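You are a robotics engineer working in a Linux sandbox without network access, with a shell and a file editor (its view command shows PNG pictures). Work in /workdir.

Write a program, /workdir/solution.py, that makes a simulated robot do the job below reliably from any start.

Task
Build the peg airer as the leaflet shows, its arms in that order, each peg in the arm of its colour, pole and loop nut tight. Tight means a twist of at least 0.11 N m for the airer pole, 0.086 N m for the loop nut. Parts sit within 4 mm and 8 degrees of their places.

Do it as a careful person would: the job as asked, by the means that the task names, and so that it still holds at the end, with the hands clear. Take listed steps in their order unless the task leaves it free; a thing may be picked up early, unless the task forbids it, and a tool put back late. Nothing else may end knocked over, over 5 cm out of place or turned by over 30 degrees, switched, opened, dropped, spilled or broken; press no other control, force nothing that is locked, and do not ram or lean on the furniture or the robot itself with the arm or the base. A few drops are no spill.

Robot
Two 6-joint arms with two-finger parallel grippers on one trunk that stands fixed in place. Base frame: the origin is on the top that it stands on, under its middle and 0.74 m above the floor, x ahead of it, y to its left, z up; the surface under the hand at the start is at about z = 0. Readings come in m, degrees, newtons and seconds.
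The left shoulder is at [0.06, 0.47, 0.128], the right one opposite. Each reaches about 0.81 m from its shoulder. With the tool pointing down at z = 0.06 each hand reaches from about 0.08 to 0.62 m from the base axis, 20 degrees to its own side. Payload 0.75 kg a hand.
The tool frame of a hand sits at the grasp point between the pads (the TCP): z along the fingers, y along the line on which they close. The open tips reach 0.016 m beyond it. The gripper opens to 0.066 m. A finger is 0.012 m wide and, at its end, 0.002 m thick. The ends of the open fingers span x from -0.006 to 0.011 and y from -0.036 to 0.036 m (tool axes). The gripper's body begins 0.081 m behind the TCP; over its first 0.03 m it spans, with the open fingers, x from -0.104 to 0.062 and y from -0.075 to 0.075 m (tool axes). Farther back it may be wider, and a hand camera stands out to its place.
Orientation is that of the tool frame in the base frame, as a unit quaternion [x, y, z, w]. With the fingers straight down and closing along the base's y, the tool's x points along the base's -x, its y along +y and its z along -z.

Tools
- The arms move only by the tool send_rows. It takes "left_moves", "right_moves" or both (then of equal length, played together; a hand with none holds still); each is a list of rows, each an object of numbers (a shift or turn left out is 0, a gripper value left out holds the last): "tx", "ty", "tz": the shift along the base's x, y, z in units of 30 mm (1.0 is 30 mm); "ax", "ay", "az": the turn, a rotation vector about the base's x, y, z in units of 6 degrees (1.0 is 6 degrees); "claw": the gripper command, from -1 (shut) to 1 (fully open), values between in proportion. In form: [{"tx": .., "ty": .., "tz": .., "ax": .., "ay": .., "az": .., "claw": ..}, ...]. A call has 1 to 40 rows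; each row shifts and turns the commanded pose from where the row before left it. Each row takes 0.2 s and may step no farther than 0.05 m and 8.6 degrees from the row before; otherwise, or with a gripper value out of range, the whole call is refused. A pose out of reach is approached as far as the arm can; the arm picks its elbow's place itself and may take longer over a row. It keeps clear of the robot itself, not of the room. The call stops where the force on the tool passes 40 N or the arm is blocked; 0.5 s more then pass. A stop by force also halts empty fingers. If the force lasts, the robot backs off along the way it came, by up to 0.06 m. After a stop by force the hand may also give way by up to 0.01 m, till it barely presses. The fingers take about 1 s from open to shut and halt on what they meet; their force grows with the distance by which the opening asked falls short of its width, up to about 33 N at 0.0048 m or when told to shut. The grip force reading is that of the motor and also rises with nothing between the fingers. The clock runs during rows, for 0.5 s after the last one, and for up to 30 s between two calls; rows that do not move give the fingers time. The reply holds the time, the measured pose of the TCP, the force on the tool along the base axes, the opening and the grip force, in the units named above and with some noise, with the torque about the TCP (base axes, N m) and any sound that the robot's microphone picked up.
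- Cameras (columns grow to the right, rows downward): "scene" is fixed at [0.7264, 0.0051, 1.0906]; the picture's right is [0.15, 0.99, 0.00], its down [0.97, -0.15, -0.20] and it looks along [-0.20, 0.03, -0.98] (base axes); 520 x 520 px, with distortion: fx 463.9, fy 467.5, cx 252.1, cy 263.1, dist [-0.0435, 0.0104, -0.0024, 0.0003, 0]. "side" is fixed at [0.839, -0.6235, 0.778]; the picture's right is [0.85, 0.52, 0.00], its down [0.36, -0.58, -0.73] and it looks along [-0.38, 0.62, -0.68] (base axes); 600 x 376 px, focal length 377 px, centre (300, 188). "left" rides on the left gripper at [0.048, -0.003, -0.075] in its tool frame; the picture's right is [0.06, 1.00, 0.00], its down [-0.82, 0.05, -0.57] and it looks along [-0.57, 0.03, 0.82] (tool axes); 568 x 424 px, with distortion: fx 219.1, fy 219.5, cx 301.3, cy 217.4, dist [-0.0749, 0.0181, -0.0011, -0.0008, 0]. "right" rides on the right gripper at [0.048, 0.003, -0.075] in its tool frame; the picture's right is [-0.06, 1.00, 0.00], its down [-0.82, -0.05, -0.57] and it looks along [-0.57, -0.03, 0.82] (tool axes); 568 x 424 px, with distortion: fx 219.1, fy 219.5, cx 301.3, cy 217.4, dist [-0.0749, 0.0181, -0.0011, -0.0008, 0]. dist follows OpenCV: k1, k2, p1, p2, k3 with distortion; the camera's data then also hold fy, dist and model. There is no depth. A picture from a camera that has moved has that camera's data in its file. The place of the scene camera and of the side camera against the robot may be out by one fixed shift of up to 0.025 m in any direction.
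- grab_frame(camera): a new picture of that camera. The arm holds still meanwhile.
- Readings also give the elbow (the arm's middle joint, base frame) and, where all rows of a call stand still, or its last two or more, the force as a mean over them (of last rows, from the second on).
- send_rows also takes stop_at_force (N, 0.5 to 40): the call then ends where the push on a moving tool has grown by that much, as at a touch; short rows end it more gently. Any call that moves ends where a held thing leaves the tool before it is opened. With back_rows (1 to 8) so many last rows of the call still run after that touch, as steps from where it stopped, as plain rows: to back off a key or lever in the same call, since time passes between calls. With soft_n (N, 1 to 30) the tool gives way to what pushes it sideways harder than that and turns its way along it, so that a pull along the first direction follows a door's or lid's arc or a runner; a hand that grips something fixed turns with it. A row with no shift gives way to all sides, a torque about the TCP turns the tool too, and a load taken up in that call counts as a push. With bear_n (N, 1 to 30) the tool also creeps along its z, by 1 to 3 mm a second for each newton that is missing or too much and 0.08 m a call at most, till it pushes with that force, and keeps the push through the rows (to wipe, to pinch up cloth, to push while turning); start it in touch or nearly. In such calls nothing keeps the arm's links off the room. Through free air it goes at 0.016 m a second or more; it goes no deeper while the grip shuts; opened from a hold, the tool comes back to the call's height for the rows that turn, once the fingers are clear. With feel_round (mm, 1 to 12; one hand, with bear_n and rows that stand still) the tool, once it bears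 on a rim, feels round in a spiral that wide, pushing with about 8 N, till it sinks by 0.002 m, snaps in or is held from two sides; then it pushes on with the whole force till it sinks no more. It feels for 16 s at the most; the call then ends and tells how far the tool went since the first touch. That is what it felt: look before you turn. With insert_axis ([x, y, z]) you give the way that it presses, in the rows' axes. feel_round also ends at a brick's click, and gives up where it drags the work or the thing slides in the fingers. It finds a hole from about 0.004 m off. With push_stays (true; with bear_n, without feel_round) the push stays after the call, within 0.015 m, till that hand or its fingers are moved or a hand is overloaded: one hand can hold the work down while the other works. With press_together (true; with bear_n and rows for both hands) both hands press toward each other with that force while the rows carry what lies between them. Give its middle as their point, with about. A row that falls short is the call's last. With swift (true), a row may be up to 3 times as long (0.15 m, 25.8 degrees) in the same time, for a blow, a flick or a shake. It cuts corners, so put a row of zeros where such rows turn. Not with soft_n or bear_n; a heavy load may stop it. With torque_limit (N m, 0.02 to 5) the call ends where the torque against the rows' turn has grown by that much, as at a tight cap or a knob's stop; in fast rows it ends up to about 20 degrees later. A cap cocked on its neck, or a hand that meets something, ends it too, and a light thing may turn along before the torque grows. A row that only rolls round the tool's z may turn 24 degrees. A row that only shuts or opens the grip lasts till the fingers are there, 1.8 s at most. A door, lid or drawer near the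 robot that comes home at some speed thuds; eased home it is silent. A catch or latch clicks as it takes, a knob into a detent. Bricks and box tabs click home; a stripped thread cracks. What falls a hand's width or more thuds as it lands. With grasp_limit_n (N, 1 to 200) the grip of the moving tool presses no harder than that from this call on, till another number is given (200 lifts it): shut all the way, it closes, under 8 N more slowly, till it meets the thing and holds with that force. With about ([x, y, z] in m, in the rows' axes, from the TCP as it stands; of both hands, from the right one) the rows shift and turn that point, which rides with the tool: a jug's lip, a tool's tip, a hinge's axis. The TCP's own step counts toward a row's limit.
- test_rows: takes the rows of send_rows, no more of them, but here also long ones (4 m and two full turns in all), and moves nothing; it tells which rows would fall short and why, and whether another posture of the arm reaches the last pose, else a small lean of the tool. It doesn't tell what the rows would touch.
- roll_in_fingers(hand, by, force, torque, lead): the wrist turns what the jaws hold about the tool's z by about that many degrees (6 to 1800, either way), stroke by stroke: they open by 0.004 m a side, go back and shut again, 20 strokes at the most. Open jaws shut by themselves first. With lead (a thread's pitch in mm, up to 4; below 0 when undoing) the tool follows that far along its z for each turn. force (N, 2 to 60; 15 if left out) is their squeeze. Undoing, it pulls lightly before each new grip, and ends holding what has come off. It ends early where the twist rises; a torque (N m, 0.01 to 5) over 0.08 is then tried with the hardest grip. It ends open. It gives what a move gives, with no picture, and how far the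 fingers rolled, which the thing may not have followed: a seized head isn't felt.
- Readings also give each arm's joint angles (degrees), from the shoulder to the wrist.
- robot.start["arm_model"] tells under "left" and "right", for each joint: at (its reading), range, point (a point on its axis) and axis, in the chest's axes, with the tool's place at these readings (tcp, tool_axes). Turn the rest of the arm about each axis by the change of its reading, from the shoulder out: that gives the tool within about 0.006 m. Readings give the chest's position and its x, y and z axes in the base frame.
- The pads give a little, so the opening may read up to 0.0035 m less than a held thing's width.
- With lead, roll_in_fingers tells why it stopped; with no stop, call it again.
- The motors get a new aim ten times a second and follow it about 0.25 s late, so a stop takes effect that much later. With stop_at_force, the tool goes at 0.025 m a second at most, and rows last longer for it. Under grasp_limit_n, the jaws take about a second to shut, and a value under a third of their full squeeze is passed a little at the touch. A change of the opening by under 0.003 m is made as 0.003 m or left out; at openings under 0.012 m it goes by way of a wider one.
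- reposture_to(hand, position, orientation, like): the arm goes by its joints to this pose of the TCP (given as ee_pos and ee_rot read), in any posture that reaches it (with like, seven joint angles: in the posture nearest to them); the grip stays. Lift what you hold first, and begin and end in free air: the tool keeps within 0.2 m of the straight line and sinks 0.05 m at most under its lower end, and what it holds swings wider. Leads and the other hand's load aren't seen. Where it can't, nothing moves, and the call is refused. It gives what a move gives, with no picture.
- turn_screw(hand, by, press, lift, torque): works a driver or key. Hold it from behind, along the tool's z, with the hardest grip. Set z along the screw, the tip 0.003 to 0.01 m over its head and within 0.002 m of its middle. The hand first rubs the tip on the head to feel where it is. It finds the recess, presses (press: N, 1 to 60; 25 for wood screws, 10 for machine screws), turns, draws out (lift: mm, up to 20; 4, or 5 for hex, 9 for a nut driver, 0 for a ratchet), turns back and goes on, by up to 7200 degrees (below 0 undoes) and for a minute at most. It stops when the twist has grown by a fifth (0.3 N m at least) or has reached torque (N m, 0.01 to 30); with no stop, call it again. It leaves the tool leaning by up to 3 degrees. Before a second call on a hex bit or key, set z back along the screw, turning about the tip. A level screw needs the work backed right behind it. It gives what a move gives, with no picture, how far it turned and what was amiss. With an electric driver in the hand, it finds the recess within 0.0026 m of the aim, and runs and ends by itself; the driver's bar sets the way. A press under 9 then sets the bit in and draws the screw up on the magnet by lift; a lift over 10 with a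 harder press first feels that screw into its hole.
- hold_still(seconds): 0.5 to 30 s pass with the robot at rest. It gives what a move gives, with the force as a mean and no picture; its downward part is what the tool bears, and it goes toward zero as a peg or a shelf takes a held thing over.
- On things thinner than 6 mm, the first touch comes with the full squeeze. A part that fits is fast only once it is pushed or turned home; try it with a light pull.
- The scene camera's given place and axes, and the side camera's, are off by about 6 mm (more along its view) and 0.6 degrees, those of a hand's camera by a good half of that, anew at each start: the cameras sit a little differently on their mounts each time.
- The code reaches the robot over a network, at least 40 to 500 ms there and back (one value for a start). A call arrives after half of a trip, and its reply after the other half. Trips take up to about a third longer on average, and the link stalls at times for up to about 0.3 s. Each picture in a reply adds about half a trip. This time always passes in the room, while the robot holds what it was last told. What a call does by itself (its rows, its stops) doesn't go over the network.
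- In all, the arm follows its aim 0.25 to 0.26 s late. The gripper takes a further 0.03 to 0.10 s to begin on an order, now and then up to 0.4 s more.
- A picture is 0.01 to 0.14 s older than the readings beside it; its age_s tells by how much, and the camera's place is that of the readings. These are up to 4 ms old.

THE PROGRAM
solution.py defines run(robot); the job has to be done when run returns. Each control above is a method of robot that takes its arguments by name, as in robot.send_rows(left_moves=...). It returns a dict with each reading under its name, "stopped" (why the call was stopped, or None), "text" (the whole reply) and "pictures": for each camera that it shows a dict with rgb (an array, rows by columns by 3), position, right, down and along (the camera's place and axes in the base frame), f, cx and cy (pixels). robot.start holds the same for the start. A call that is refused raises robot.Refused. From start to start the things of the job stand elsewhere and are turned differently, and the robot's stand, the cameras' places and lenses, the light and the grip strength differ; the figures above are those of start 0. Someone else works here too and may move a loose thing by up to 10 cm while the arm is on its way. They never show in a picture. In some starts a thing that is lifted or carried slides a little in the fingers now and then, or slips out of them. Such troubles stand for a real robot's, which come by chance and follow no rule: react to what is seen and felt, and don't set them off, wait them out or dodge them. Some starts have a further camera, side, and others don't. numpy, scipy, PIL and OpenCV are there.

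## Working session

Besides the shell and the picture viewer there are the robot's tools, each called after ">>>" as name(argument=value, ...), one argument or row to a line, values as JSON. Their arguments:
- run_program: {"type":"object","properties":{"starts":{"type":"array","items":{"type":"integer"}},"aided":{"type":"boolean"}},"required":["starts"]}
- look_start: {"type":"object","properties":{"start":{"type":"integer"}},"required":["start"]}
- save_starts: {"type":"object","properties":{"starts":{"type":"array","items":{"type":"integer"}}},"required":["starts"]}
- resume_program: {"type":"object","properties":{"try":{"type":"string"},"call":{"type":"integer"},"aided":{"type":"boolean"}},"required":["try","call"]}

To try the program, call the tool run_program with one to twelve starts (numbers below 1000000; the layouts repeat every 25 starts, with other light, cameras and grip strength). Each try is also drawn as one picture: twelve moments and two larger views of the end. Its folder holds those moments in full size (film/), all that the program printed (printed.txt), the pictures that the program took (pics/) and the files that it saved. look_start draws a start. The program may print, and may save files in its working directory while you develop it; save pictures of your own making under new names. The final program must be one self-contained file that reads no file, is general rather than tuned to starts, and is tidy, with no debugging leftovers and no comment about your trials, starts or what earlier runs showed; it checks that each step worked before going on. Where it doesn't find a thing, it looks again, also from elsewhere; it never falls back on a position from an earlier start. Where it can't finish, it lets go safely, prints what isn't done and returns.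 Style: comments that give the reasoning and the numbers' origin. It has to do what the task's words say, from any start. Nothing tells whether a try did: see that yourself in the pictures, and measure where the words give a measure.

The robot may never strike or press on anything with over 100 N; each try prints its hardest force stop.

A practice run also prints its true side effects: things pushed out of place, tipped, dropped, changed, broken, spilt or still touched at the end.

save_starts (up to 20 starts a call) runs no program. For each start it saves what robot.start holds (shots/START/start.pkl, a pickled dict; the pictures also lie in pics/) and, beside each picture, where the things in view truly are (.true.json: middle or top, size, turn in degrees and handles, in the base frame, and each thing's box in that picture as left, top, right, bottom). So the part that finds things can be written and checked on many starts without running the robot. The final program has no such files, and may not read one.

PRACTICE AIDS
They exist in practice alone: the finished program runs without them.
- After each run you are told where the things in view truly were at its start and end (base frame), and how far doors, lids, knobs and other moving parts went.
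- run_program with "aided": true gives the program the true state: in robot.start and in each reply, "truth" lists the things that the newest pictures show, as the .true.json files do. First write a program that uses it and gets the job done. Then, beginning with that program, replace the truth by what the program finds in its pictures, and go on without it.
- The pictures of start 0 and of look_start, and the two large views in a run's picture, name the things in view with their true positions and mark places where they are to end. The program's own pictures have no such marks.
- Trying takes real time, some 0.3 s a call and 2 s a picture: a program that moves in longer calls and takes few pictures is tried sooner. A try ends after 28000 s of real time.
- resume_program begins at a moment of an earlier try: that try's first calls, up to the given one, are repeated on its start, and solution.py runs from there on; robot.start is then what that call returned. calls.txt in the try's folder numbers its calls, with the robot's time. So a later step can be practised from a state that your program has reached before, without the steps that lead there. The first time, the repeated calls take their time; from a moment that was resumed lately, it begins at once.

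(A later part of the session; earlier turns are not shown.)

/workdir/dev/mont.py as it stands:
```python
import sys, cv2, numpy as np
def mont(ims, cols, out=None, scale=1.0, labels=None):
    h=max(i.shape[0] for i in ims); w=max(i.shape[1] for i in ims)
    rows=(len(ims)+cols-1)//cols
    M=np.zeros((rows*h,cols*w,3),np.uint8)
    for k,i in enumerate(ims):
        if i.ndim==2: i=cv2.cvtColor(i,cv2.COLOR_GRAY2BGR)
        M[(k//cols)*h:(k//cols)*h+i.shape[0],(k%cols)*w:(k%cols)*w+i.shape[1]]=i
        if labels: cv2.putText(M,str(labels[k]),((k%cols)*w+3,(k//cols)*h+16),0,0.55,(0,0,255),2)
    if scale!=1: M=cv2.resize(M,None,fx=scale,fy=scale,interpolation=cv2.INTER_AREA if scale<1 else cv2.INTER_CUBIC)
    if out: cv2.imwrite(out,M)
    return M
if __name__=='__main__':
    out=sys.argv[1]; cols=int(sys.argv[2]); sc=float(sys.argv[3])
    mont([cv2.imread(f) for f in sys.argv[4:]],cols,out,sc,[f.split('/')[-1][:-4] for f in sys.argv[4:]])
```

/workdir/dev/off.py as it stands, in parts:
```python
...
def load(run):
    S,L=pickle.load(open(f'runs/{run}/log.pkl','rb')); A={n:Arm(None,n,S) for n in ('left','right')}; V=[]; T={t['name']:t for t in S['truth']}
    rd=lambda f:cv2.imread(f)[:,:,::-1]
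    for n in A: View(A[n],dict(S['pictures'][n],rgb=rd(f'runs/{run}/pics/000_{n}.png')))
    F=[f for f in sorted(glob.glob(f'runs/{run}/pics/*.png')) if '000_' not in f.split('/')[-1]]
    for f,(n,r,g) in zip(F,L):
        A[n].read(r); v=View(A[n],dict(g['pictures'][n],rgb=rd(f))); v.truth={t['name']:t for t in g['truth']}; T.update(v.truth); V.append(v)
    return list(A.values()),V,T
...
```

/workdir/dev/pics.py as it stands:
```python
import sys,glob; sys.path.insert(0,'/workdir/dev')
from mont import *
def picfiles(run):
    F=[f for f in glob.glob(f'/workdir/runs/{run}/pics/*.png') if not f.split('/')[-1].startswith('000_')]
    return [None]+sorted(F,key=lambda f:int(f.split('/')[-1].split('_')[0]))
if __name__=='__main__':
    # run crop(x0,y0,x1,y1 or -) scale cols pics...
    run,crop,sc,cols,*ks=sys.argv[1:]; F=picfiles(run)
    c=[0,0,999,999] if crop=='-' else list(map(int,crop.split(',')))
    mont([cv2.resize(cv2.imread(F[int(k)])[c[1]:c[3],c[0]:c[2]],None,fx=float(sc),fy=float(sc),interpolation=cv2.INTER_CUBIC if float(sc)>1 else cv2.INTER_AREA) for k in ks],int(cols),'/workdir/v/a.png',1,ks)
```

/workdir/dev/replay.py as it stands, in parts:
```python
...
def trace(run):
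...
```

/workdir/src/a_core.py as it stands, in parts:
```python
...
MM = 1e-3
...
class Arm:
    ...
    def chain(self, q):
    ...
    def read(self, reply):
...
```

View /workdir/v/a.png

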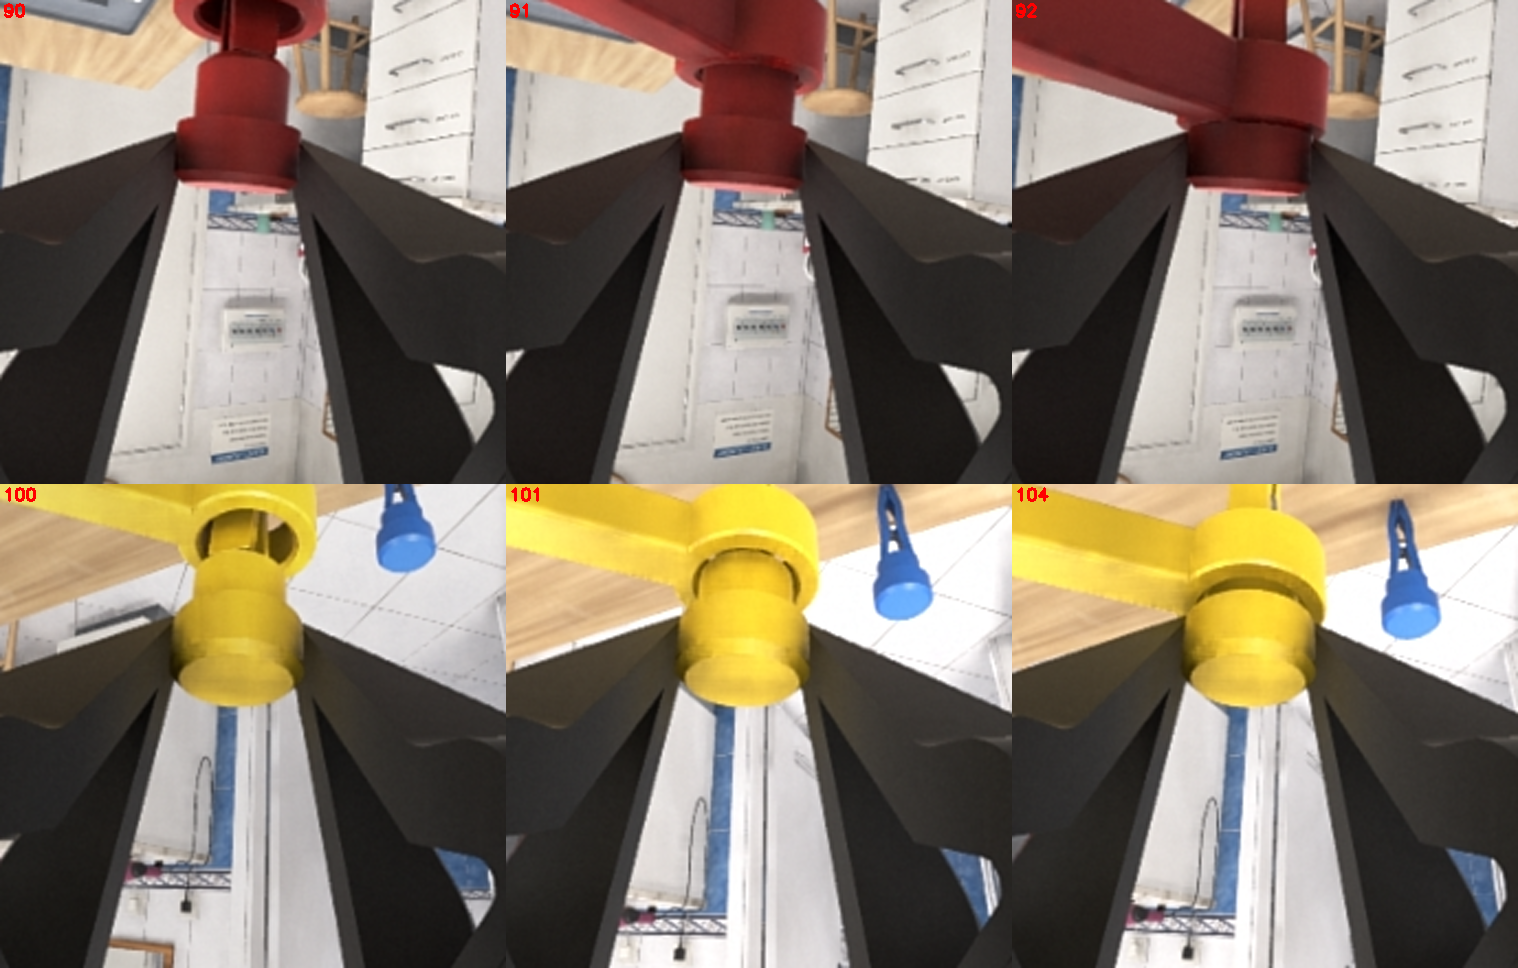

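```bash
cd /workdir && cat > /tmp/k.py <<'E'
exec(open('/workdir/dev/replay.py').read())
for run,rng in (('033_start144',[(640,652),(688,696),(733,745),(786,800),(838,844)]),('033_start133',[(628,637),(730,737)])):
    O=trace(run); f,R=pickle.load(open(f'runs/{run}/rec.pkl','rb'))[:2]; a=Arm(None,'left',f)
    for i,j in rng:
        print(run,O[i]['q'].round())
        for k in range(i,j+1):
            o=O[k]
            if o['n']=='grab_frame' or o['aim'] is None: continue
            T,p,ax=a.chain(o['q']); F=np.array(o['r']['left_ft_force']); M=np.array(o['r']['left_moment'])
            tau=np.cross(ax,T[:3,3]-p)@F+ax@M
            print(k,len(o['rows']),'z %.1f'%(T[2,3]/MM),'F',F.round(),'lag',(o['aim']-o['q']).round(1)[:5],'tau',(-tau).round(1)[:5])
E
python3 /tmp/k.py; grep -A12 "mount red peg\|mount yellow peg" runs/033_start133/log.txt | grep "refit.*peg" | cut -c1-150
```

```text
033_start144 [-30.  40.  57. -47.  46.  58.]
640 1 z 171.0 F [-2.  2.  4.] lag [ 0.1 -0.  -0.3  0.4 -0.1] tau [ 0.3  2.8  1.2  0.4 -0.3]
641 2 z 169.8 F [ 7. -3.  8.] lag [ 0.2 -0.2 -0.2  0.6  0.1] tau [-0.9  4.9  4.4  0.9  1.5]
642 1 z 169.4 F [-4.  4.  6.] lag [ 0.1  0.3 -0.8  0.7  0.3] tau [ 0.2  4.3  1.8  0.6 -0.6]
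643 2 z 169.4 F [2. 0. 8.] lag [ 0.   0.2 -0.6  0.6  0.2] tau [-0.6  4.9  3.3  0.8  0.6]
644 2 z 169.5 F [-14.   8.   4.] lag [ 0.2  0.7 -1.5  0.8  0.7] tau [ 1.8  3.1 -0.9  0.2 -2.2]
645 2 z 169.0 F [ 8. -5.  8.] lag [ 0.4  0.1 -0.6  0.7  0.5] tau [-0.5  5.1  4.8  1.   1.7]
646 1 z 168.9 F [ 2. -1.  4.] lag [ 0.2 -0.5 -0.9  0.9  0.4] tau [-0.2  2.5  2.   0.4  0.5]
648 6 z 158.5 F [ 9. -6. 12.] lag [-0.1  0.9 -0.3  1.5  1. ] tau [-0.8  7.9  7.1  1.5  2.7]
649 6 z 157.4 F [-4.  3. 18.] lag [-0.3  2.5  0.9  1.4  0.7] tau [-0.2 12.5  7.1  1.9  0.7]
650 6 z 156.9 F [10. -4. 28.] lag [-0.3  3.7  1.8  2.   1. ] tau [-1.9 18.4 13.8  2.9  3.8]
651 4 z 158.5 F [-3.  3.  1.] lag [-0.1 -1.3 -1.5  0.8 -0.2] tau [ 0.1  0.5 -0.5 -0.2 -0.8]
033_start144 [-26.  23.  74.  -2.  56.   4.]
688 1 z 167.3 F [-2.  2.  3.] lag [ 0.2  0.2 -0.8  0.1  0.5] tau [-0.3  1.7  0.6 -0.  -0.1]
689 1 z 166.9 F [-4.  2.  4.] lag [ 0.2  0.4 -0.7 -0.   0.4] tau [-0.1  2.4  0.5 -0.  -0.5]
690 1 z 166.8 F [-1.  1.  6.] lag [ 0.2  0.6 -0.7 -0.   0.4] tau [-0.3  3.2  1.7 -0.1 -0. ]
691 1 z 167.2 F [-10.   4.  -3.] lag [ 0.2 -0.3 -0.5 -0.1  0. ] tau [ 0.3 -0.7 -3.1  0.1 -1.9]
693 7 z 159.2 F [ 8. -2. 12.] lag [-0.4  0.7 -0.  -0.2  0.7] tau [-1.4  6.2  6.2 -0.2  2.3]
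694 7 z 157.3 F [16. -3. 27.] lag [-0.8  2.1  1.  -0.1  1.2] tau [-2.5 14.6 13.8 -0.2  5. ]
695 7 z 158.2 F [ 3. -3.  6.] lag [-1.   3.5  1.2 -0.   1.7] tau [0.8 3.2 3.1 0.3 1. ]
696 0 z 160.5 F [ 0. -1.  2.] lag [ 0.2 -1.1 -0.6  0.1 -0.1] tau [ 0.6  0.6  0.5  0.1 -0. ]
033_start144 [-33.   3.  98.   0.  74.  -6.]
733 1 z 168.0 F [-6.  2.  4.] lag [ 0.1  0.2 -0.1  0.1 -0. ] tau [ 0.6  1.5 -0.5  0.2 -1.2]
734 1 z 167.6 F [-3.  3. -1.] lag [ 0.1 -0.6 -0.1  0.1 -0. ] tau [-0.4  0.1 -1.2 -0.1 -0.6]
736 10 z 161.2 F [-1. -0.  5.] lag [ 0.  -0.1  0.4  0.2  0. ] tau [0.2 2.  1.4 0.1 0. ]
737 10 z 157.0 F [ 2. -0. 18.] lag [ 0.   0.9  0.9 -0.1 -0.3] tau [-0.6  6.6  5.9 -0.   0.6]
738 10 z 151.9 F [ 1.  3. 26.] lag [-0.5  1.9  0.9 -0.3 -0.6] tau [-1.6  9.4  7.2 -0.3 -0.2]
739 10 z 152.2 F [-2.  5. 31.] lag [-0.4  2.1  1.  -0.3 -0.6] tau [-1.5 11.5  7.9 -0.2 -0.7]
740 4 z 162.1 F [ 1. -3. -4.] lag [ 0.5 -1.2 -0.2  0.3  0.6] tau [ 0.6 -1.1 -0.1  0.3  0.9]
742 10 z 158.6 F [ 4. -2. 16.] lag [-0.   0.7  0.6 -0.1 -0.1] tau [-0.3  6.1  6.1  0.1  1. ]
743 10 z 154.4 F [ 0.  3. 27.] lag [-0.2  1.8  1.  -0.2 -0.4] tau [-1.3 10.1  7.6 -0.2 -0.2]
744 10 z 153.4 F [ 0. -1.  4.] lag [-0.4  3.   1.3 -0.4 -0.7] tau [0.2 1.4 1.4 0.4 0.3]
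745 0 z 154.6 F [ 5. -4.  4.] lag [ 0.1 -1.1 -0.1  0.2  0.2] tau [0.1 1.2 2.7 0.1 1.3]
033_start144 [-38.  11. 100. -53.  64.  94.]
786 1 z 172.2 F [-2.  0.  5.] lag [ 0.1 -0.   0.1  0.1 -0.1] tau [ 0.5  2.7  1.5  0.7 -0.2]
787 2 z 171.2 F [ 1. -3.  6.] lag [ 0.1 -0.3  0.3  0.2 -0.3] tau [0.3 2.6 2.5 1.  0.4]
788 1 z 170.7 F [-2.  1.  6.] lag [ 0.1  0.1 -0.1  0.2 -0.2] tau [ 1.   2.4  1.1  0.7 -1. ]
789 1 z 170.4 F [ 4. -5.  3.] lag [ 0.1 -1.  -0.   0.2 -0.2] tau [-0.5  1.1  2.6  0.9  1.1]
791 6 z 168.2 F [-2.  0. 11.] lag [ 0.4  0.6  0.2  0.6 -0.1] tau [ 0.7  4.8  3.   1.7 -0.6]
792 6 z 162.5 F [-5. -0. 14.] lag [ 0.6  0.9  0.6  1.2 -0.2] tau [ 1.8  6.3  3.6  2.2 -0.9]
793 6 z 161.2 F [-2. -4. 29.] lag [ 0.8  2.2  1.1  2.8 -0.7] tau [ 1.9 12.9  9.8  4.5 -0.6]
794 6 z 161.1 F [-4.  0. 24.] lag [ 0.7  2.3  0.7  2.9 -0.4] tau [ 1.4 11.   7.1  3.6 -1.2]
795 4 z 163.8 F [-3.  2. -1.] lag [-0.  -1.  -0.4 -0.2  0.1] tau [ 0.5 -0.  -1.  -0.3 -0.3]
797 6 z 162.2 F [-2. -1. 16.] lag [ 0.4  1.1  0.4  1.3 -0.2] tau [ 0.8  7.2  5.1  2.4 -0.4]
798 6 z 161.1 F [-3. -0. 23.] lag [ 0.6  2.2  0.7  2.1 -0.3] tau [ 1.  10.1  6.9  3.4 -0.9]
799 6 z 160.0 F [-8. -1. 32.] lag [ 1.   3.4  1.2  2.8 -0.7] tau [ 3.3 14.5  9.1  4.7 -1.9]
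800 6 z 159.4 F [-6. -2. 34.] lag [ 1.2  3.5  1.1  2.9 -0.7] tau [ 2.9 15.  10.   4.7 -2. ]
033_start144 [-53.  34.  59.   3.  52.  -6.]
838 1 z 164.2 F [-11.  16.   0.] lag [-0.1  0.1 -0.2 -0.1 -0.2] tau [-0.4  1.2 -2.9 -0.  -2.7]
839 1 z 164.4 F [-10.  12.  -3.] lag [-0.1 -0.6 -0.1 -0.2 -0.5] tau [-0.  -1.1 -3.7 -0.  -2.5]
841 6 z 156.4 F [  4. -12.  14.] lag [0.5 0.5 0.8 0.4 0.5] tau [2.6 8.4 7.8 0.4 3.4]
842 6 z 154.4 F [  8. -16.  25.] lag [ 0.9  2.   1.8 -0.   1. ] tau [ 2.2 15.9 14.3 -0.   6.3]
843 6 z 154.1 F [-4. -3. 26.] lag [1.1 3.3 2.1 0.1 1.5] tau [ 3.2 17.4 11.7  0.3  3.8]
844 4 z 158.7 F [-11.  15.  -5.] lag [ 0.  -1.4 -0.4 -0.2 -0.6] tau [-0.5 -2.8 -5.5  0.1 -3.5]
033_start133 [-40.  37.  58. -15.  39.  21.]
628 1 z 165.4 F [0. 2. 5.] lag [ 0.5 -0.1  0.6 -4.1 -0.6] tau [-0.8  3.1  1.8 -0.   0.3]
629 2 z 164.3 F [12. -9.  9.] lag [ 0.7 -0.5  0.8 -3.9 -0.2] tau [-0.9  5.4  6.2  0.3  3. ]
630 1 z 163.2 F [ 9. -5.  8.] lag [ 0.6 -0.   0.2 -3.8  0.2] tau [-1.2  4.8  5.   0.1  2.3]
631 1 z 163.4 F [ 6. -6.  4.] lag [ 0.6 -0.7  0.2 -3.3  0.2] tau [0.  2.6 3.3 0.1 1.8]
633 6 z 157.5 F [ 6. -3. 12.] lag [ 0.4  1.3  1.  -3.2  1.5] tau [-1.6  8.4  7.1  0.5  3.3]
634 6 z 156.8 F [13. -8. 20.] lag [-0.   2.7  2.  -3.1  1.7] tau [-2.  13.7 12.3  0.7  5.7]
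635 6 z 157.5 F [-0.  1.  3.] lag [-0.1  3.9  2.8 -2.2  2.4] tau [ 0.   1.9  1.  -0.   0. ]
636 0 z 158.0 F [ 12. -10.   8.] lag [ 0.3 -1.5  0.2 -0.2 -0.3] tau [-0.7  4.1  5.6  0.4  2.7]
033_start133 [-38.   3.  98.   1.  72.  11.]
730 1 z 167.6 F [-6.  6.  7.] lag [-0.   0.8 -0.2 -0.   0.1] tau [-0.5  3.3  0.3 -0.2 -1.4]
731 1 z 168.1 F [-5.  4. -2.] lag [-0.  -0.2 -0.  -0.  -0.1] tau [-0.1  0.  -1.8 -0.  -1. ]
733 10 z 161.8 F [-2.  0.  5.] lag [-0.1  0.2  0.3  0.2 -0. ] tau [0.2 2.5 1.6 0.3 0.2]
734 10 z 156.8 F [ 3.  0. 22.] lag [-0.3  1.1  0.8 -0.2 -0.4] tau [-1.   8.3  7.3 -0.3  0.7]
735 10 z 152.8 F [ 1.  5. 29.] lag [-0.6  2.1  1.  -0.7 -0.7] tau [-2.  10.9  7.9 -0.5 -0.2]
736 10 z 152.9 F [-2.  8. 28.] lag [-0.7  2.3  0.9 -0.5 -0.7] tau [-2.1 10.7  6.5 -0.7 -1.1]
737 4 z 163.7 F [-0. -2. -4.] lag [ 0.2 -1.  -0.3  0.5  0.3] tau [ 0.5 -1.4 -0.9  0.4  0.3]
985 c603 p84 refit red peg [0.83] 31 [ 0.8 -0.86 -0.03 0. 0. -0. ] | err [0.8, -1.1, -0.7] tilt 0/0
1005 c614 p85 refit red peg [0.55, 0.54, 0.27] 60 [-2.5 0.5 -0.7 -0.3 0.8 0.3] | err [1.1, -2.3, 0.6] tilt 4/3
1009 c617 p86 refit red peg [0.6, 0.56, 0.26] 48 [-0.1 0.11 0.04 -0.02 0.22 0.01] | err [1.6, -1.9, 1.4] tilt 1/2
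1024 c632 p87 refit red peg [0.57, 0.54, 0.32] 42 [ 0.19 -0. -0.1 0.06 -0.33 -0.07] | err [1.5, -1.2, 1.4] tilt 0/1
1073 c660 p96 refit yellow peg [0.6] 60 [-0.08 -0.13 -0.04 -0.01 -0. 0.01] | err [-0.1, -0.6, -0.7] tilt 0/0
1090 c668 p97 refit yellow peg [0.42, 0.39, 0.21] 55 [-0.7 -0.2 -1.5 0.5 1.5 -0.3] | err [-0.9, -0.3, 0.7] tilt 2/0
1094 c671 p98 refit yellow peg [0.54, 0.53, 0.22] 45 [ 0. 0.2 0.1 0.1 -2.1 -0. ] | err [0.1, -0.6, 0.7] tilt 2/1
1110 c686 p99 refit yellow peg [0.48, 0.48, 0.22] 38 [-0.6 0.1 1.2 0. 0.5 -0. ] | err [0.1, -1.8, 0.0] tilt 2/1
```

```bash
cd /workdir && python3 dev/pics.py 033_start133 220,90,400,240 2.8 3 87 88 90 99 102 110; tail -c 1500 runs/033_start133/printed.txt; grep -n "refit.*\(peg\|arm\)" runs/033_start133/log.txt | awk -F: '$1>0' | grep -E " p(87|88|89|90|99|100|102|107|108|110) " | cut -c1-170
```

```text
Not finished: the slate foot is nowhere to be seen
['TROUBLE in press the left arm was stopped', 'TROUBLE in press the left arm was stopped', 'TROUBLE in press the left arm was stopped', 'TROUBLE in press the left arm was stopped']
279:1024 c632 p87 refit red peg [0.57, 0.54, 0.32] 42 [ 0.19 -0. -0.1 0.06 -0.33 -0.07] | err [1.5, -1.2, 1.4] tilt 0/1
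283:1031 c637 p88 refit red peg [0.58, 0.61, 0.16] 44 [-0.3 -0.1 1. 0.2 -4.9 -0.2] | err [1.2, -2.5, 0.4] tilt 7/7
284:1031 c637 p88 refit red arm [0.6, 0.56] 38 [ 0. -0. -3.9 0.1 0.3 2.9] | err [2.0, -4.4, -2.3] tilt 0/1
288:1034 c640 p89 refit red peg [0.6, 0.64, 0.41] 42 [ 0.48 -0.03 -0.76 0.13 0.58 -0.13] | err [0.5, -1.9, 0.6] tilt 9/10
289:1034 c640 p89 refit red arm [0.55, 0.5] 39 [ 0.02 -0.02 0.66 0.19 0.09 0.51] | err [-0.0, -3.9, -1.5] tilt 0/1
293:1038 c643 p90 refit red peg [0.48, 0.43, 0.35] 41 [ 0.4 -0.2 -1. 0.4 3.4 -0.4] | err [0.5, -1.0, 1.5] tilt 10/9
294:1038 c643 p90 refit red arm [0.63, 0.49] 42 [-0.01 -0.03 1. -0.08 -0.3 -0.14] | err [-0.1, -3.3, -0.8] tilt 0/1
318:1110 c686 p99 refit yellow peg [0.48, 0.48, 0.22] 38 [-0.6 0.1 1.2 0. 0.5 -0. ] | err [0.1, -1.8, 0.0] tilt 2/1
322:1117 c691 p100 refit yellow peg [0.5, 0.35, 0.24] 38 [ 0.2 -0. -0.9 -0.2 3.3 0.1] | err [-0.4, -1.7, 0.4] tilt 4/4
323:1117 c691 p100 refit yellow arm [0.47, 0.47] 42 [ 0.1 -0. -3.9 -0.3 0.1 1.2] | err [1.4, -2.8, -2.3] tilt 0/1
332:1129 c700 p102 refit yellow peg [0.48, 0.47, 0.18] 45 [ 0.4 -0. -0.7 -0.1 2.1 0.1] | err [-0.3, -1.0, 1.5] tilt 7/8
333:1129 c700 p102 refit yellow arm [0.5, 0.53] 42 [ 0.31 -0.04 0.46 -0.24 -0.26 0.48] | err [1.4, -1.9, -1.0] tilt 1/1
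354:1178 c732 p107 refit green peg [0.51, 0.52, 0.24] 35 [-2.1 0.1 3.1 0.1 -0.7 -0. ] | err [1.2, -2.8, -2.9] tilt 1/1
357:1192 c738 p108 refit green peg [0.42, 0.38, 0.2] 37 [ 0.7 -0.1 0. 0.4 3.6 -0.1] | err [0.9, -2.8, -3.5] tilt 4/4
358:1192 c738 p108 refit green arm [0.45, 0.6] 74 [-0.1 0.2 -8. 0.3 -0.1 0.8] | err [1.7, -0.6, -8.1] tilt 0/0
367:1209 c748 p110 refit green peg [0.2, 0.01, 0.01] 54 [-0. 0.2 -0.1 -0.3 -4.4 0. ] | err [0.6, -1.4, -6.2] tilt 8/1
368:1209 c748 p110 refit green arm [0.59, 0.74] 65 [-0.1 0.1 -7.2 -0.5 0.2 -1.1] | err [2.6, -1.8, -13.0] tilt 0/10
```

View /workdir/v/a.png

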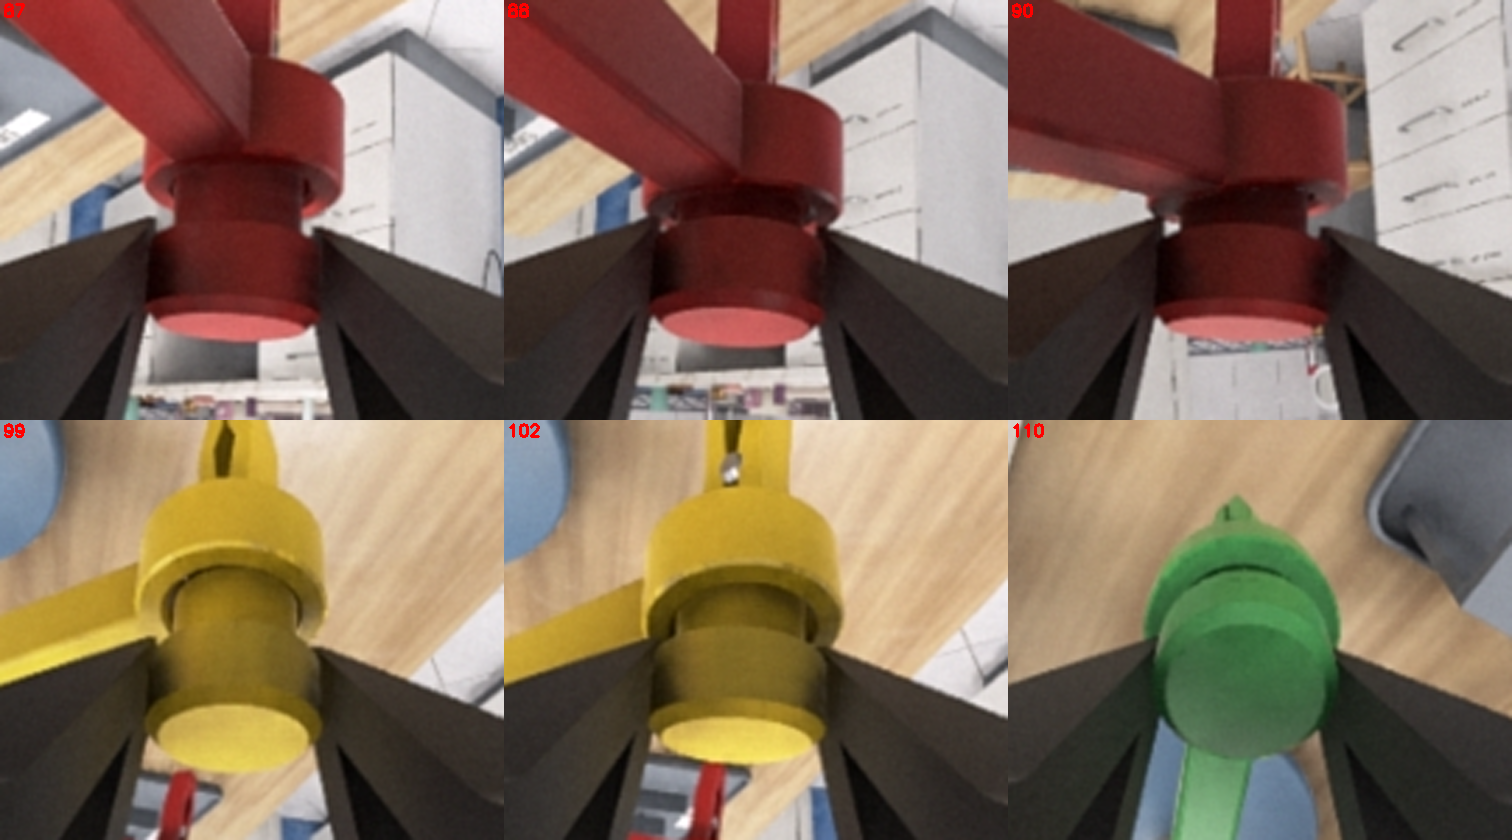

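```bash
cd /workdir && awk '/mount slate disc/{f=1} f' runs/033_start145/log.txt | head -60 | grep -v "refit [a-z]* arm" | cut -c1-190; cat src/e_find.py | head -90
```

```text
766 c474 p77 mount slate disc
766 c474 p77 direct slate disc 8.25 5 (0.008, False) 0 False
782 c478 p78 refit slate disc [0.85] 47 [-2.5 1.5 0.1 0. -0. 0. ] | err [-0.4, -0.7, 0.8] tilt 0/0
785 c480 p78 settle 0 [-0.7 -0.2 -1.4]
786 c481 p78 grip slate disc 50.8
795 c485 p79 refit slate disc [0.8, 0.72, 0.2] 37 [-0.91 0.09 -0.75 0.01 -0.1 -0.01] | err [-0.4, -0.4, 1.0] tilt 0/0
795 c485 p79 refit white hub [0.74] 29 [-0.32 0.67 -0.01 0. 0. -0.57] | err [0.7, -0.4, -0.6] tilt 0/0
796 c487 p80 refit slate disc [0.68, 0.67, 0.17] 37 [-0.05 -0.01 -0.07 0.02 0.4 -0. ] | err [-0.6, -0.2, 1.3] tilt 0/1
796 c487 p80 refit white hub [0.84] 52 [-0.3 0.58 -0.01 0. 0. 0.34] | err [0.7, -0.5, -0.6] tilt 0/0
798 c488 p80 settle 1 [-0. -0.9 1.2]
808 c500 p80 seat 12 [5.1, -1.6, -8.9, -13.9, -19.5, -22.3] [0.0, 0.0, -22.3, 0.0] floor -23.0
809 c502 p81 refit slate disc [0.5, 0.44, 0.27] 31 [-0.69 -0.01 0.46 0. 0.88 0. ] | err [0.3, -0.9, -0.0] tilt 3/1
809 c502 p81 height 1.07
814 c507 p82 votes 2 31.78 24.96
814 c507 p82 refit airer [0.67] 284 [-0.8 0.7 0. 0. 0. -2.1] | err [-0.9, -0.9, 1.9] tilt 0/2
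814 c507 p82 refit slate disc [0.65] 47 [-0. 0.2 1.3 -0. -0.1 0. ] | err [-0.1, -0.8, 0.3] tilt 0/0
814 c507 p82 mount white nut
814 c507 p82 direct white nut 5.51 10 (0.008, False) 0 False
824 c510 p83 refit white nut [0.9] 55 [-3.2 1.9 0. 0. 0. -0.3] | err [-0.3, -0.4, 0.3] tilt 0/0
832 c516 p83 settle 4 [ 0.56 -0.61 0.7 ]
833 c517 p83 grip white nut 24.5
843 c521 p84 refit white nut [0.52, 0.43, 0.46] 35 [-0. 0.32 0.28 0.1 0.16 -0.02] | err [0.9, -0.5, -0.5] tilt 2/3
843 c521 p84 refit slate disc [0.28] 31 [ 0.48 0.22 0.01 -0. -0. 0.03] | err [-0.0, -1.0, -1.1] tilt 0/0
843 c521 p84 votes -2 19.41 17.37
843 c521 p84 refit airer [0.59] 228 [0.3 0.3 0. 0. 0. 2.3] | err [-0.1, -0.6, 1.9] tilt 0/2
844 c523 p85 refit white nut [0.57, 0.54, 0.44] 39 [ 0.02 0.09 -0.26 0.04 0.04 0. ] | err [0.5, -1.0, 0.3] tilt 1/2
844 c523 p85 refit slate disc [0.34] 60 [ 1.8 -0.9 0. -0. -0. 0.1] | err [1.8, -1.9, -1.0] tilt 0/0
847 c525 p85 settle 1 [0.6 0.6 2.2]
860 c539 p85 seat 14 [3.5, -0.4, -0.2, -0.3, -0.3, -6.1, -6.1] [-0.5, 0.4, -6.2, 0.0] floor -6.0
861 c541 p86 refit white nut [0.48, 0.42, 0.36] 38 [-0.17 -0.07 -0.03 0.04 0.15 -0. ] | err [0.7, -1.4, -0.3] tilt 2/0
861 c541 p86 height 5.73
867 c546 p87 votes 0 34.26 34.26
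867 c546 p87 refit airer [0.62] 333 [-0.8 -0.06 0. 0. 0. -0.27] | err [-1.3, -0.6, 1.9] tilt 0/2
867 c546 p87 refit white nut [0.84] 53 [ 0.5 -0.9 3.9 0.4 0.3 0.3] | err [0.2, -1.1, -2.1] tilt 0/0
870 c549 p88 votes -2 34.59 33.3
870 c549 p88 refit airer [0.59] 314 [0.1 0.2 0. 0. 0. 2.1] | err [-1.1, -0.4, 1.9] tilt 0/2
870 c549 p88 refit white nut [0.89] 50 [ 1.3 -0.8 4.5 -0.1 1.1 0.5] | err [0.5, -0.8, -1.5] tilt 1/0
870 c550 p89 refit white nut [0.62] 55 [ 2.4 -1.7 0.1 -0. 0. 1.1] | err [1.1, -1.8, -5.9] tilt 0/0
876 c553 p89 settle 1 [ 0.4 0.6 -1.7]
882 c558 p89 stroke 23.0 [-0.9 -0. -2.1] [0.02, 0.05, 0.02, 0.57]
887 c563 p90 votes -2 42.0 39.77
887 c563 p90 refit airer [0.61] 413 [ 3.1 -1.7 0. 0. 0. 0.7] | err [-0.0, -0.8, 1.9] tilt 0/3
887 c563 p90 refit white nut [0.69] 47 [ 1.8 -0.6 0.7 0.2 0.1 0.6] | err [-1.4, 0.4, -5.4] tilt 0/0
887 c563 p90 mount red peg


# ---------------------------------------------------------------- finding things

CELL = 3 * MM
# How each thing can rest: its pose, the turns about the vertical worth trying, and how far it may tilt (degrees).
RESTS = {
    'foot': [(frame(), [0], 0)],
    'pole': [(frame(Z * 4 * MM), [0], 0.3), (frame(Z * 14 * MM, ry(90)), range(0, 360, 8), 3)],
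    'hub': [(frame(Z * 4 * MM), range(0, 72, 9), 0.3)],
    'disc': [(frame(Z * 4 * MM), [0], 0.3)],
    'nut': [(frame(Z * 4 * MM), range(0, 180, 20), 0.3), (frame(Z * 17 * MM, rx(98)), range(0, 360, 15), 8)],
    'arm': [(frame(Z * 6 * MM), range(0, 360, 6), 0.5), (frame(Z * MM, ry(7.5)), range(0, 360, 6), 3)],
    'peg': [(frame(), [0], 0.5), (frame(Z * 8 * MM, ry(85)), range(0, 360, 15), 8)],
    'parts tray': [(frame(), range(-90, 90, 5), 0), (frame(), range(90, 270, 5), 0)],
    'arm tray': [(frame(), range(-90, 90, 5), 0)],
}


def layers(body, views, others, ground):
    """A function of height: how much of the body's colour the views agree on, over each ground cell."""
    images = []
    for view in views:
        clear = np.float32(view.clear)
        for other in others:
            if other is not body and (other.colour == body.colour or other.kind == 'leaflet'):
                C = apply(inv(view.T), other.outline(view)[0])
                C = C[C[:, 2] > 0.03]
                if len(C) > 2:
                    cv2.fillConvexPoly(clear, cv2.convexHull(np.int32(view.pixels(C))), 0)
        images.append(np.dstack([likeness(body.colour, view.smooth * view.gain) * clear, clear]))

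    @functools.cache
    def layer(height):
        total = np.full(ground.shape[:2] + (2,), [0, 0.15])
        for view, image in zip(views, images):
            C = apply(inv(view.T), ground + Z * height)
            total += sample(image, view.pixels(C)) * ((C[..., 2] > 0.03) / (1 + (norm(C) / 0.4) ** 6))[..., None]
        return np.float32(total[..., 0] / total[..., 1])
    return layer


def slices(body, pose):
    """Level slices through a resting body as matched filters: positive in it, negative in a band round it."""
    extent = apply(pose, np.concatenate([solid.edges(X + Z)[0] for solid in body.drawn]))
    n = int(norm(extent[:, :2]).max() / CELL) + 5
    heights = np.arange(2 * MM, extent[:, 2].max(), 7 * MM)
    z, x, y = np.meshgrid(heights, *[np.arange(-n, n + 1) * CELL] * 2, indexing='ij')
    P = apply(inv(pose), np.stack([x, y, z], -1))
    inside = np.zeros(z.shape, np.float32)
    for solid in body.drawn:
        inside[solid.distance(P) < 0] = not isinstance(solid, Pocket)
    grown = lambda cells: np.array([cv2.dilate(level, cv2.getStructuringElement(cv2.MORPH_ELLIPSE, (7, 7))) for level in cells])
    band = grown(inside) * (1 - np.maximum.accumulate(inside))
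    inside *= grown(band)
    return [(h, level) for h, level in zip(heights, inside / inside.sum() - 0.8 * band / band.sum()) if level.any()], n


def find(body, views, others, low, high):
    """Looks for the body between two corners of the table and gives it the best pose; returns its support."""
    x, y = np.meshgrid(np.arange(low[0], high[0], CELL), np.arange(low[1], high[1], CELL), indexing='ij')
    ground = np.dstack([x, y, 0 * x])
    layer = layers(body, views, others, ground)
    guesses = []
    for pose, turns, tilt in RESTS[body.kind]:
        filters, n = slices(body, pose)
        scores = np.array([sum(cv2.filter2D(layer(h), -1, cv2.warpAffine(level, cv2.getRotationMatrix2D((n, n), turn, 1), level.shape),
                                            borderType=cv2.BORDER_REPLICATE) for h, level in filters) for turn in turns])
        for _ in range(3):
            k, i, j = np.unravel_index(scores.argmax(), scores.shape)
            guesses.append((scores[k, i, j], frame(ground[i, j], rz(turns[k])) @ pose, tilt))
            scores[:, norm(ground - ground[i, j]) < 0.02] = -1
    top = max(guess[0] for guess in guesses)
    best, before = (0, 0, body.T), body.T
    for score, body.T, tilt in guesses:
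        if score > max(0.6 * top, 0.05):
            near = sorted((view for view in views if len(body.outline(view, others)[0]) > 12),
                          key=lambda view: norm(view.T[:3, 3] - body.T[:3, 3]))[:7]
            support = fit([body], near, (8, 8, 3 if tilt else 0, tilt, tilt, 8), others)
            best = max(best, (support + 0.5 * score / top, support, body.T), key=lambda b: b[0])
            DBG.append((round(float(score), 2), round(float(support), 2)))
    body.T = best[2] if best[1] > 0.5 else before
    return best[1] > 0.5


def read_leaflet(points, views):
    """The leaflet as a body, and the arms' colours in its figure from above, anticlockwise."""
    normal, offset = main_plane(points[(abs(points - [0.2, 0, 0.16]) < [0.2, 0.35, 0.13]).all(1)], 60)
    across = unit(np.cross(Z, normal))
    sheet = frame(X * offset / normal[0], np.c_[across, np.cross(normal, across), normal])
```

```bash
cd /workdir && grep -c . runs/033_start128/log.txt; grep -E "TROUBLE|SEARCH|SOUND" runs/033_start128/log.txt | head -8 | cut -c1-150; grep -B8 -m1 "cannot follow" runs/033_start128/log.txt | cut -c1-200; for r in runs/03[0-3]*; do [ -f $r/log.txt ] && echo $r $(awk '/mount white pole/{k="P"} /mount white nut/{k="N"} /mount .* peg/{k="E"} /stroke/{n[k]++} END{print n["P"],n["N"],n["E"]}' $r/log.txt); done; python3 dev/pics.py 033_start145 170,60,450,300 1.8 3 86 87 88 89 90 92
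```

```text
381
933 c555 p90 TROUBLE the left arm cannot follow a line
1167 c716 p97 TROUBLE in press the left arm was stopped
1175 c721 p98 TROUBLE in press the left arm was stopped
1178 c724 p99 TROUBLE in press the left arm was stopped
1178 c725 p100 TROUBLE the red peg did not go in
1185 c729 p101 TROUBLE the airer is not where it was
1188 c731 p101 SEARCH slate foot
1279 c760 p113 TROUBLE the slate foot is nowhere to be seen
920 c550 p88 refit white nut [0.7] 49 [ 0.9 -1. 3.6 0.4 0.3 0.1] | err [0.3, -1.3, -2.5] tilt 0/0
930 c553 p89 votes 0 33.0 33.0
930 c553 p89 refit airer [0.65] 278 [ 0.37 -0.6 0. 0. 0. -0.18] | err [-0.3, -1.4, 1.9] tilt 0/3
930 c553 p89 refit red arm [0.84] 40 [ 0.2 0.4 -0.7 1.1 0.1 0. ] | err [0.0, -0.2, 0.7] tilt 1/3
930 c553 p89 refit green arm [0.93] 89 [ 0.5 -0.6 -2.2 -0.8 -0.5 0.1] | err [-0.3, -0.3, -1.4] tilt 1/3
930 c553 p89 refit pink arm [0.51] 42 [-0.48 0.01 -0.4 0.27 0.46 0.46] | err [-0.1, -1.5, 1.2] tilt 1/3
930 c553 p89 refit white nut [0.87] 47 [ 0.1 -0.1 2.6 0.3 -0.6 0.5] | err [-1.3, -0.5, -3.5] tilt 1/0
930 c554 p90 refit white nut [0.68] 48 [-0.2 -0.3 0.1 0. -0. 1.8] | err [-1.2, -0.6, -6.0] tilt 0/0
933 c555 p90 TROUBLE the left arm cannot follow a line
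runs/030_start0 4 13
runs/030_start117 4 13
runs/030_start118 4 13
runs/031_start104 17
runs/031_start107 17
runs/031_start110 18
runs/031_start118 17
runs/032_start128
runs/032_start131
runs/032_start133
runs/032_start145
runs/033_start128 4 13
runs/033_start133 4 13
runs/033_start144 4 13 1
runs/033_start145 4 1
```

View /workdir/v/a.png

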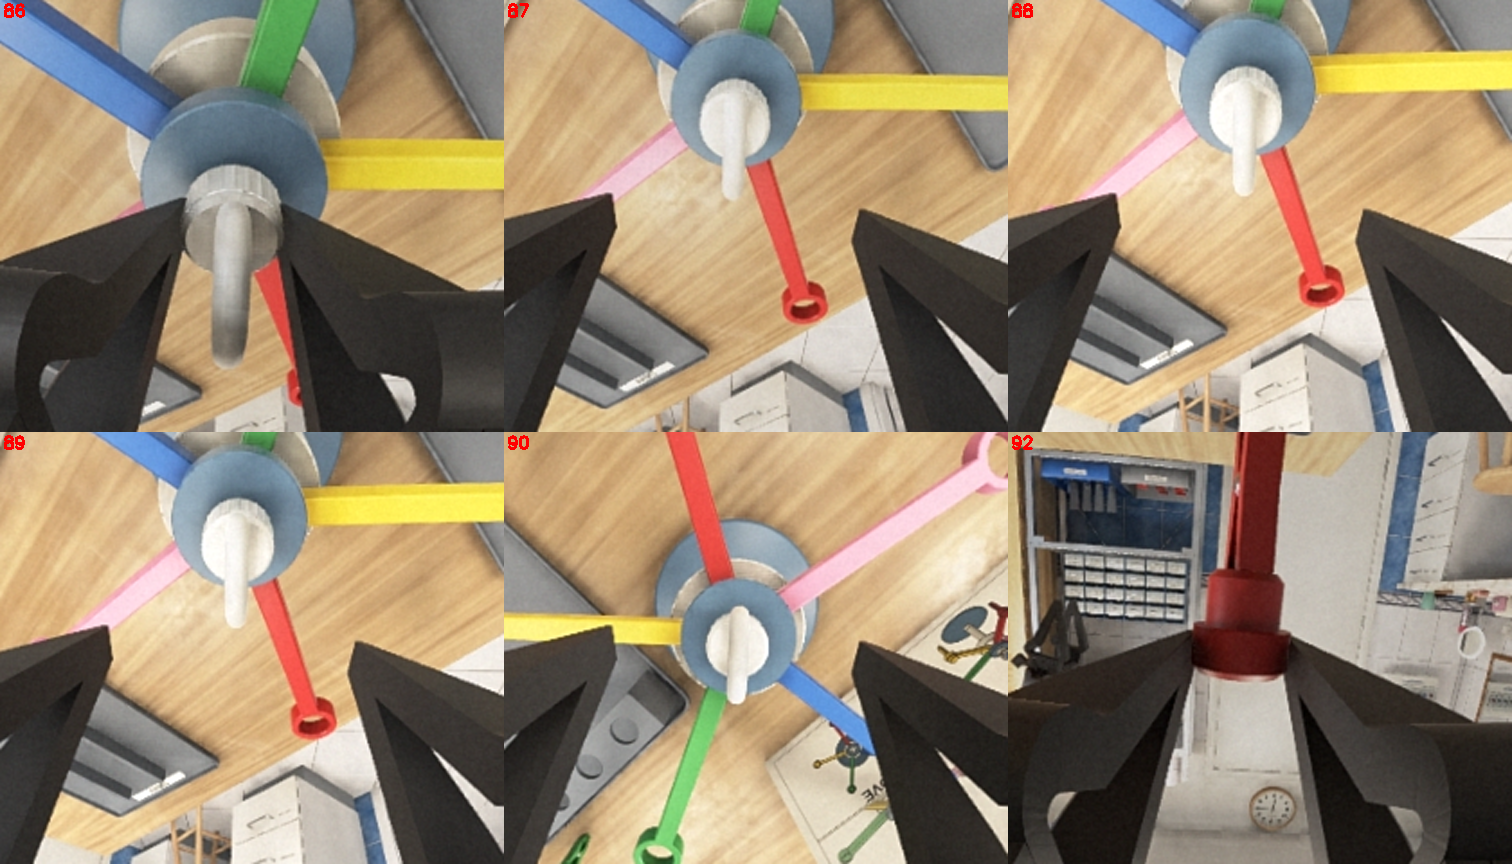

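```bash
cd /workdir && cat > /tmp/k.py <<'E'
exec(open('/workdir/dev/replay.py').read())
for run,rng in (('033_start145',[(550,563)]),('033_start144',[(518,527),(610,619)])):
    O=trace(run)
    for i,j in rng:
        for k in range(i,j+1):
            o=O[k]
            if o['n']=='grab_frame': print(k,[(t['name'],t['yaw'],t['centre']) for t in o['r']['truth'] if t['name'].split()[-1] in('nut','pole','foot')]); continue
            print(k,len(o['rows']),o['r']['clock'],(o['T'][:3,3]/MM).round(1),o['q'].round(1),o['r']['left_ft_force'],o['r']['left_moment'],o['w'])
E
python3 /tmp/k.py; grep -A14 "mount white nut" runs/033_start128/log.txt | cut -c1-150 | tail -7;  grep spot runs/033_start1{28,45,33,44}/log.txt
```

```text
550 [('airer foot', 76.0, [0.405, 0.067, 0.016]), ('airer pole', -17.0, [0.405, 0.067, 0.096]), ('loop nut', -47.0, [0.405, 0.067, 0.191])]
551 1 872.4 [405.5  60.6 250.2] [-50.5  30.5  42.4   1.7  94.   -7.8] [14.1, -18.7, 10.7] [0.17, 0.23, 0.01] 0.0479
552 8 874.6 [405.5  63.2 178.2] [-50.4  39.9  39.    1.9 100.7  -6.4] [-14.5, 17.7, -7.2] [-0.27, -0.11, 0.03] 0.0479
553 2 875.6 [406.2  62.4 177.6] [-50.4  40.2  38.5   1.9 100.9  -6.4] [-14.5, 17.6, -7.4] [-0.22, -0.14, 0.04] 0.0479
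554 1 877.0 [405.7  61.8 177.6] [-50.4  40.3  38.4   1.8 101.   -6.4] [-15.2, 17.4, -1.8] [-0.14, -0.36, 0.02] 0.0234
555 3 878.5 [404.1  61.  177.4] [-50.7  40.2  38.6   2.2 100.9  38.1] [-10.2, 10.8, 0.3] [-0.28, -0.1, 0.02] 0.0234
556 2 879.6 [403.8  61.2 177.5] [-50.9  40.   38.9   2.6 100.7  82.4] [5.1, -9.5, 17.9] [0.34, 0.4, 0.05] 0.0234
557 2 880.6 [404.8  62.2 177.2] [-50.8  38.8  41.2   2.9  98.8 127.5] [5.5, -8.5, 17.1] [0.32, 0.38, 0.02] 0.023
558 2 881.8 [406.2  62.9 177.1] [-50.5  38.7  41.4   2.3  98.5 169.2] [5.4, -7.5, 15.1] [0.34, 0.16, 0.57] 0.023
559 1 882.8 [408.7  60.8 174.8] [-50.4  38.7  41.9   2.2  97.2 169.2] [11.5, -15.8, 14.5] [0.17, 0.23, 0.7] 0.0475
560 2 883.8 [406.9  62.  184.6] [-50.4  37.4  42.3   2.2  97.2 169.2] [15.0, -20.1, 7.1] [0.09, 0.23, 0.69] 0.0482
561 8 886.1 [409.6  60.6 251.2] [-50.5  28.5  46.1   2.7  89.8 169.1] [14.4, -17.7, 11.0] [0.25, 0.14, 0.04] 0.0482
562 1 887.1 [409.6  60.6 251.2] [-50.5  28.5  46.1   2.7  89.8 169.1] [6.8, -8.0, 1.8] [-0.04, 0.04, 0.01] 0.0659
563 [('airer foot', 75.0, [0.407, 0.066, 0.016]), ('airer pole', -18.0, [0.407, 0.066, 0.096]), ('loop nut', 134.0, [0.407, 0.066, 0.191])]
518 [('airer foot', 110.0, [0.448, 0.116, 0.016]), ('airer pole', 138.0, [0.448, 0.116, 0.096]), ('loop nut', -40.0, [0.448, 0.116, 0.191])]
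519 1 797.4 [455.4 119.1 246.8] [-41.5  32.1  39.8  -0.2  98.4  -3.3] [-7.9, 4.2, -1.8] [0.25, 0.19, 0.03] 0.0475
520 8 799.6 [451.8 123.  181.6] [-41.5  40.4  37.4  -0.1 105.   -4.7] [-17.5, 14.8, -8.2] [-0.29, -0.19, -0.07] 0.0475
521 2 800.5 [453.  122.1 181. ] [-41.5  41.   36.6  -0.1 105.3  -4.7] [-18.0, 15.1, -8.5] [-0.26, -0.19, -0.03] 0.0475
522 1 801.7 [452.5 121.4 180.8] [-41.5  41.1  36.4  -0.2 105.4  -4.7] [14.5, -13.6, 17.2] [0.38, 0.36, 0.01] 0.023
523 3 803.0 [451.8 120.3 180.9] [-41.7  41.4  35.7  -0.1 105.9  39.7] [-15.7, 13.4, 0.6] [-0.2, -0.53, 0.08] 0.023
524 2 804.0 [450.5 120.4 180.9] [-41.8  41.7  35.2  -0.1 106.6  84.3] [-9.0, 5.4, 5.2] [0.12, -0.2, -0.03] 0.023
525 2 804.9 [450.8 121.1 180.9] [-41.8  41.8  35.1   0.1 106.7 129.5] [-7.9, 6.9, 6.7] [-0.27, -0.27, 0.03] 0.023
526 2 806.0 [451.3 122.  180.9] [-41.8  41.8  35.1   0.3 106.8 174.6] [-7.0, 7.2, 1.0] [-0.16, 0.13, 0.06] 0.023
527 1 807.4 [451.8 122.6 181. ] [-41.7  41.7  35.2   0.4 106.7 174.9] [7.0, -5.7, 3.6] [0.13, 0.2, 0.01] 0.0482
610 1 918.7 [452.1 121.5 178.6] [-41.8  41.7  35.7   0.5 106.1 174.6] [7.9, -5.7, 4.4] [0.14, 0.32, -0.01] 0.0479
611 9 921.1 [451.8 120.9 179.9] [-41.7  41.1  36.5   0.  105.4  -4.3] [5.0, -4.7, -2.9] [-0.13, -0.13, 0.0] 0.0479
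612 1 922.3 [452.2 120.9 180.8] [-41.6  41.   36.5  -0.1 105.3  -5.1] [3.3, -3.1, 0.4] [-0.18, -0.26, 0.02] 0.0245
613 3 923.5 [452.2 120.8 180.9] [-41.6  41.4  35.8  -0.1 105.8  37.7] [-14.0, 10.1, 0.3] [-0.25, -0.18, 0.45] 0.0248
614 1 924.2 [453.7 122.9 180.7] [-41.4  41.3  36.   -0.  105.7  52.7] [8.2, -6.5, 15.3] [0.1, -0.02, 0.52] 0.0252
615 1 925.2 [453.7 121.9 176.4] [-41.4  41.9  35.7  -0.2 105.9  54.7] [-12.3, 11.9, -5.3] [-0.05, -0.18, 0.03] 0.0479
616 2 926.2 [453.6 122.1 181.8] [-41.5  41.3  35.7   0.  105.8  55. ] [20.0, -17.3, 7.1] [0.17, 0.27, -0.03] 0.0479
617 8 928.4 [453.1 120.9 244.9] [-41.4  32.4  39.6  -0.5  99.5  54.6] [18.4, -17.6, 9.7] [0.28, 0.21, 0.02] 0.0479
618 1 930.2 [454.  121.8 245.1] [-41.4  32.4  39.5  -0.1  99.6  54.7] [1.4, -1.2, 1.1] [0.06, 0.15, -0.02] 0.0659
619 [('airer foot', 107.0, [0.451, 0.115, 0.016]), ('airer pole', 135.0, [0.451, 0.115, 0.096]), ('loop nut', -74.0, [0.451, 0.115, 0.185])]
902 c534 p86 refit slate disc [0.45] 64 [ 1.2 -0.5 0. -0. -0. 0. ] | err [0.8, -1.1, -1.1] tilt 0/0
904 c535 p86 settle 1 [ 0.73 -0.6 -0. ]
912 c543 p86 seat 8 [1.2, -0.5, -1.5, -5.8] [-0.5, -0.0, -5.8, 0.0] floor -6.0
913 c545 p87 refit white nut [0.3, 0.25, 0.18] 40 [ 0.58 0.28 -0.17 -0.08 0.38 0.01] | err [0.0, -1.7, 0.2] tilt 1/0
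913 c545 p87 height 6.27
920 c550 p88 votes -2 40.0 37.09
920 c550 p88 refit airer [0.55] 352 [-0.3 -0.2 0. 0. 0. 2.2] | err [-0.4, -0.8, 1.9] tilt 0/3
runs/033_start128/log.txt:108 c52 p24 spot [399. 62. 0.]
runs/033_start145/log.txt:103 c52 p24 spot [402. 65. 0.]
runs/033_start133/log.txt:105 c52 p24 spot [429. 89. 0.]
runs/033_start144/log.txt:98 c52 p24 spot [450. 113. 0.]
```

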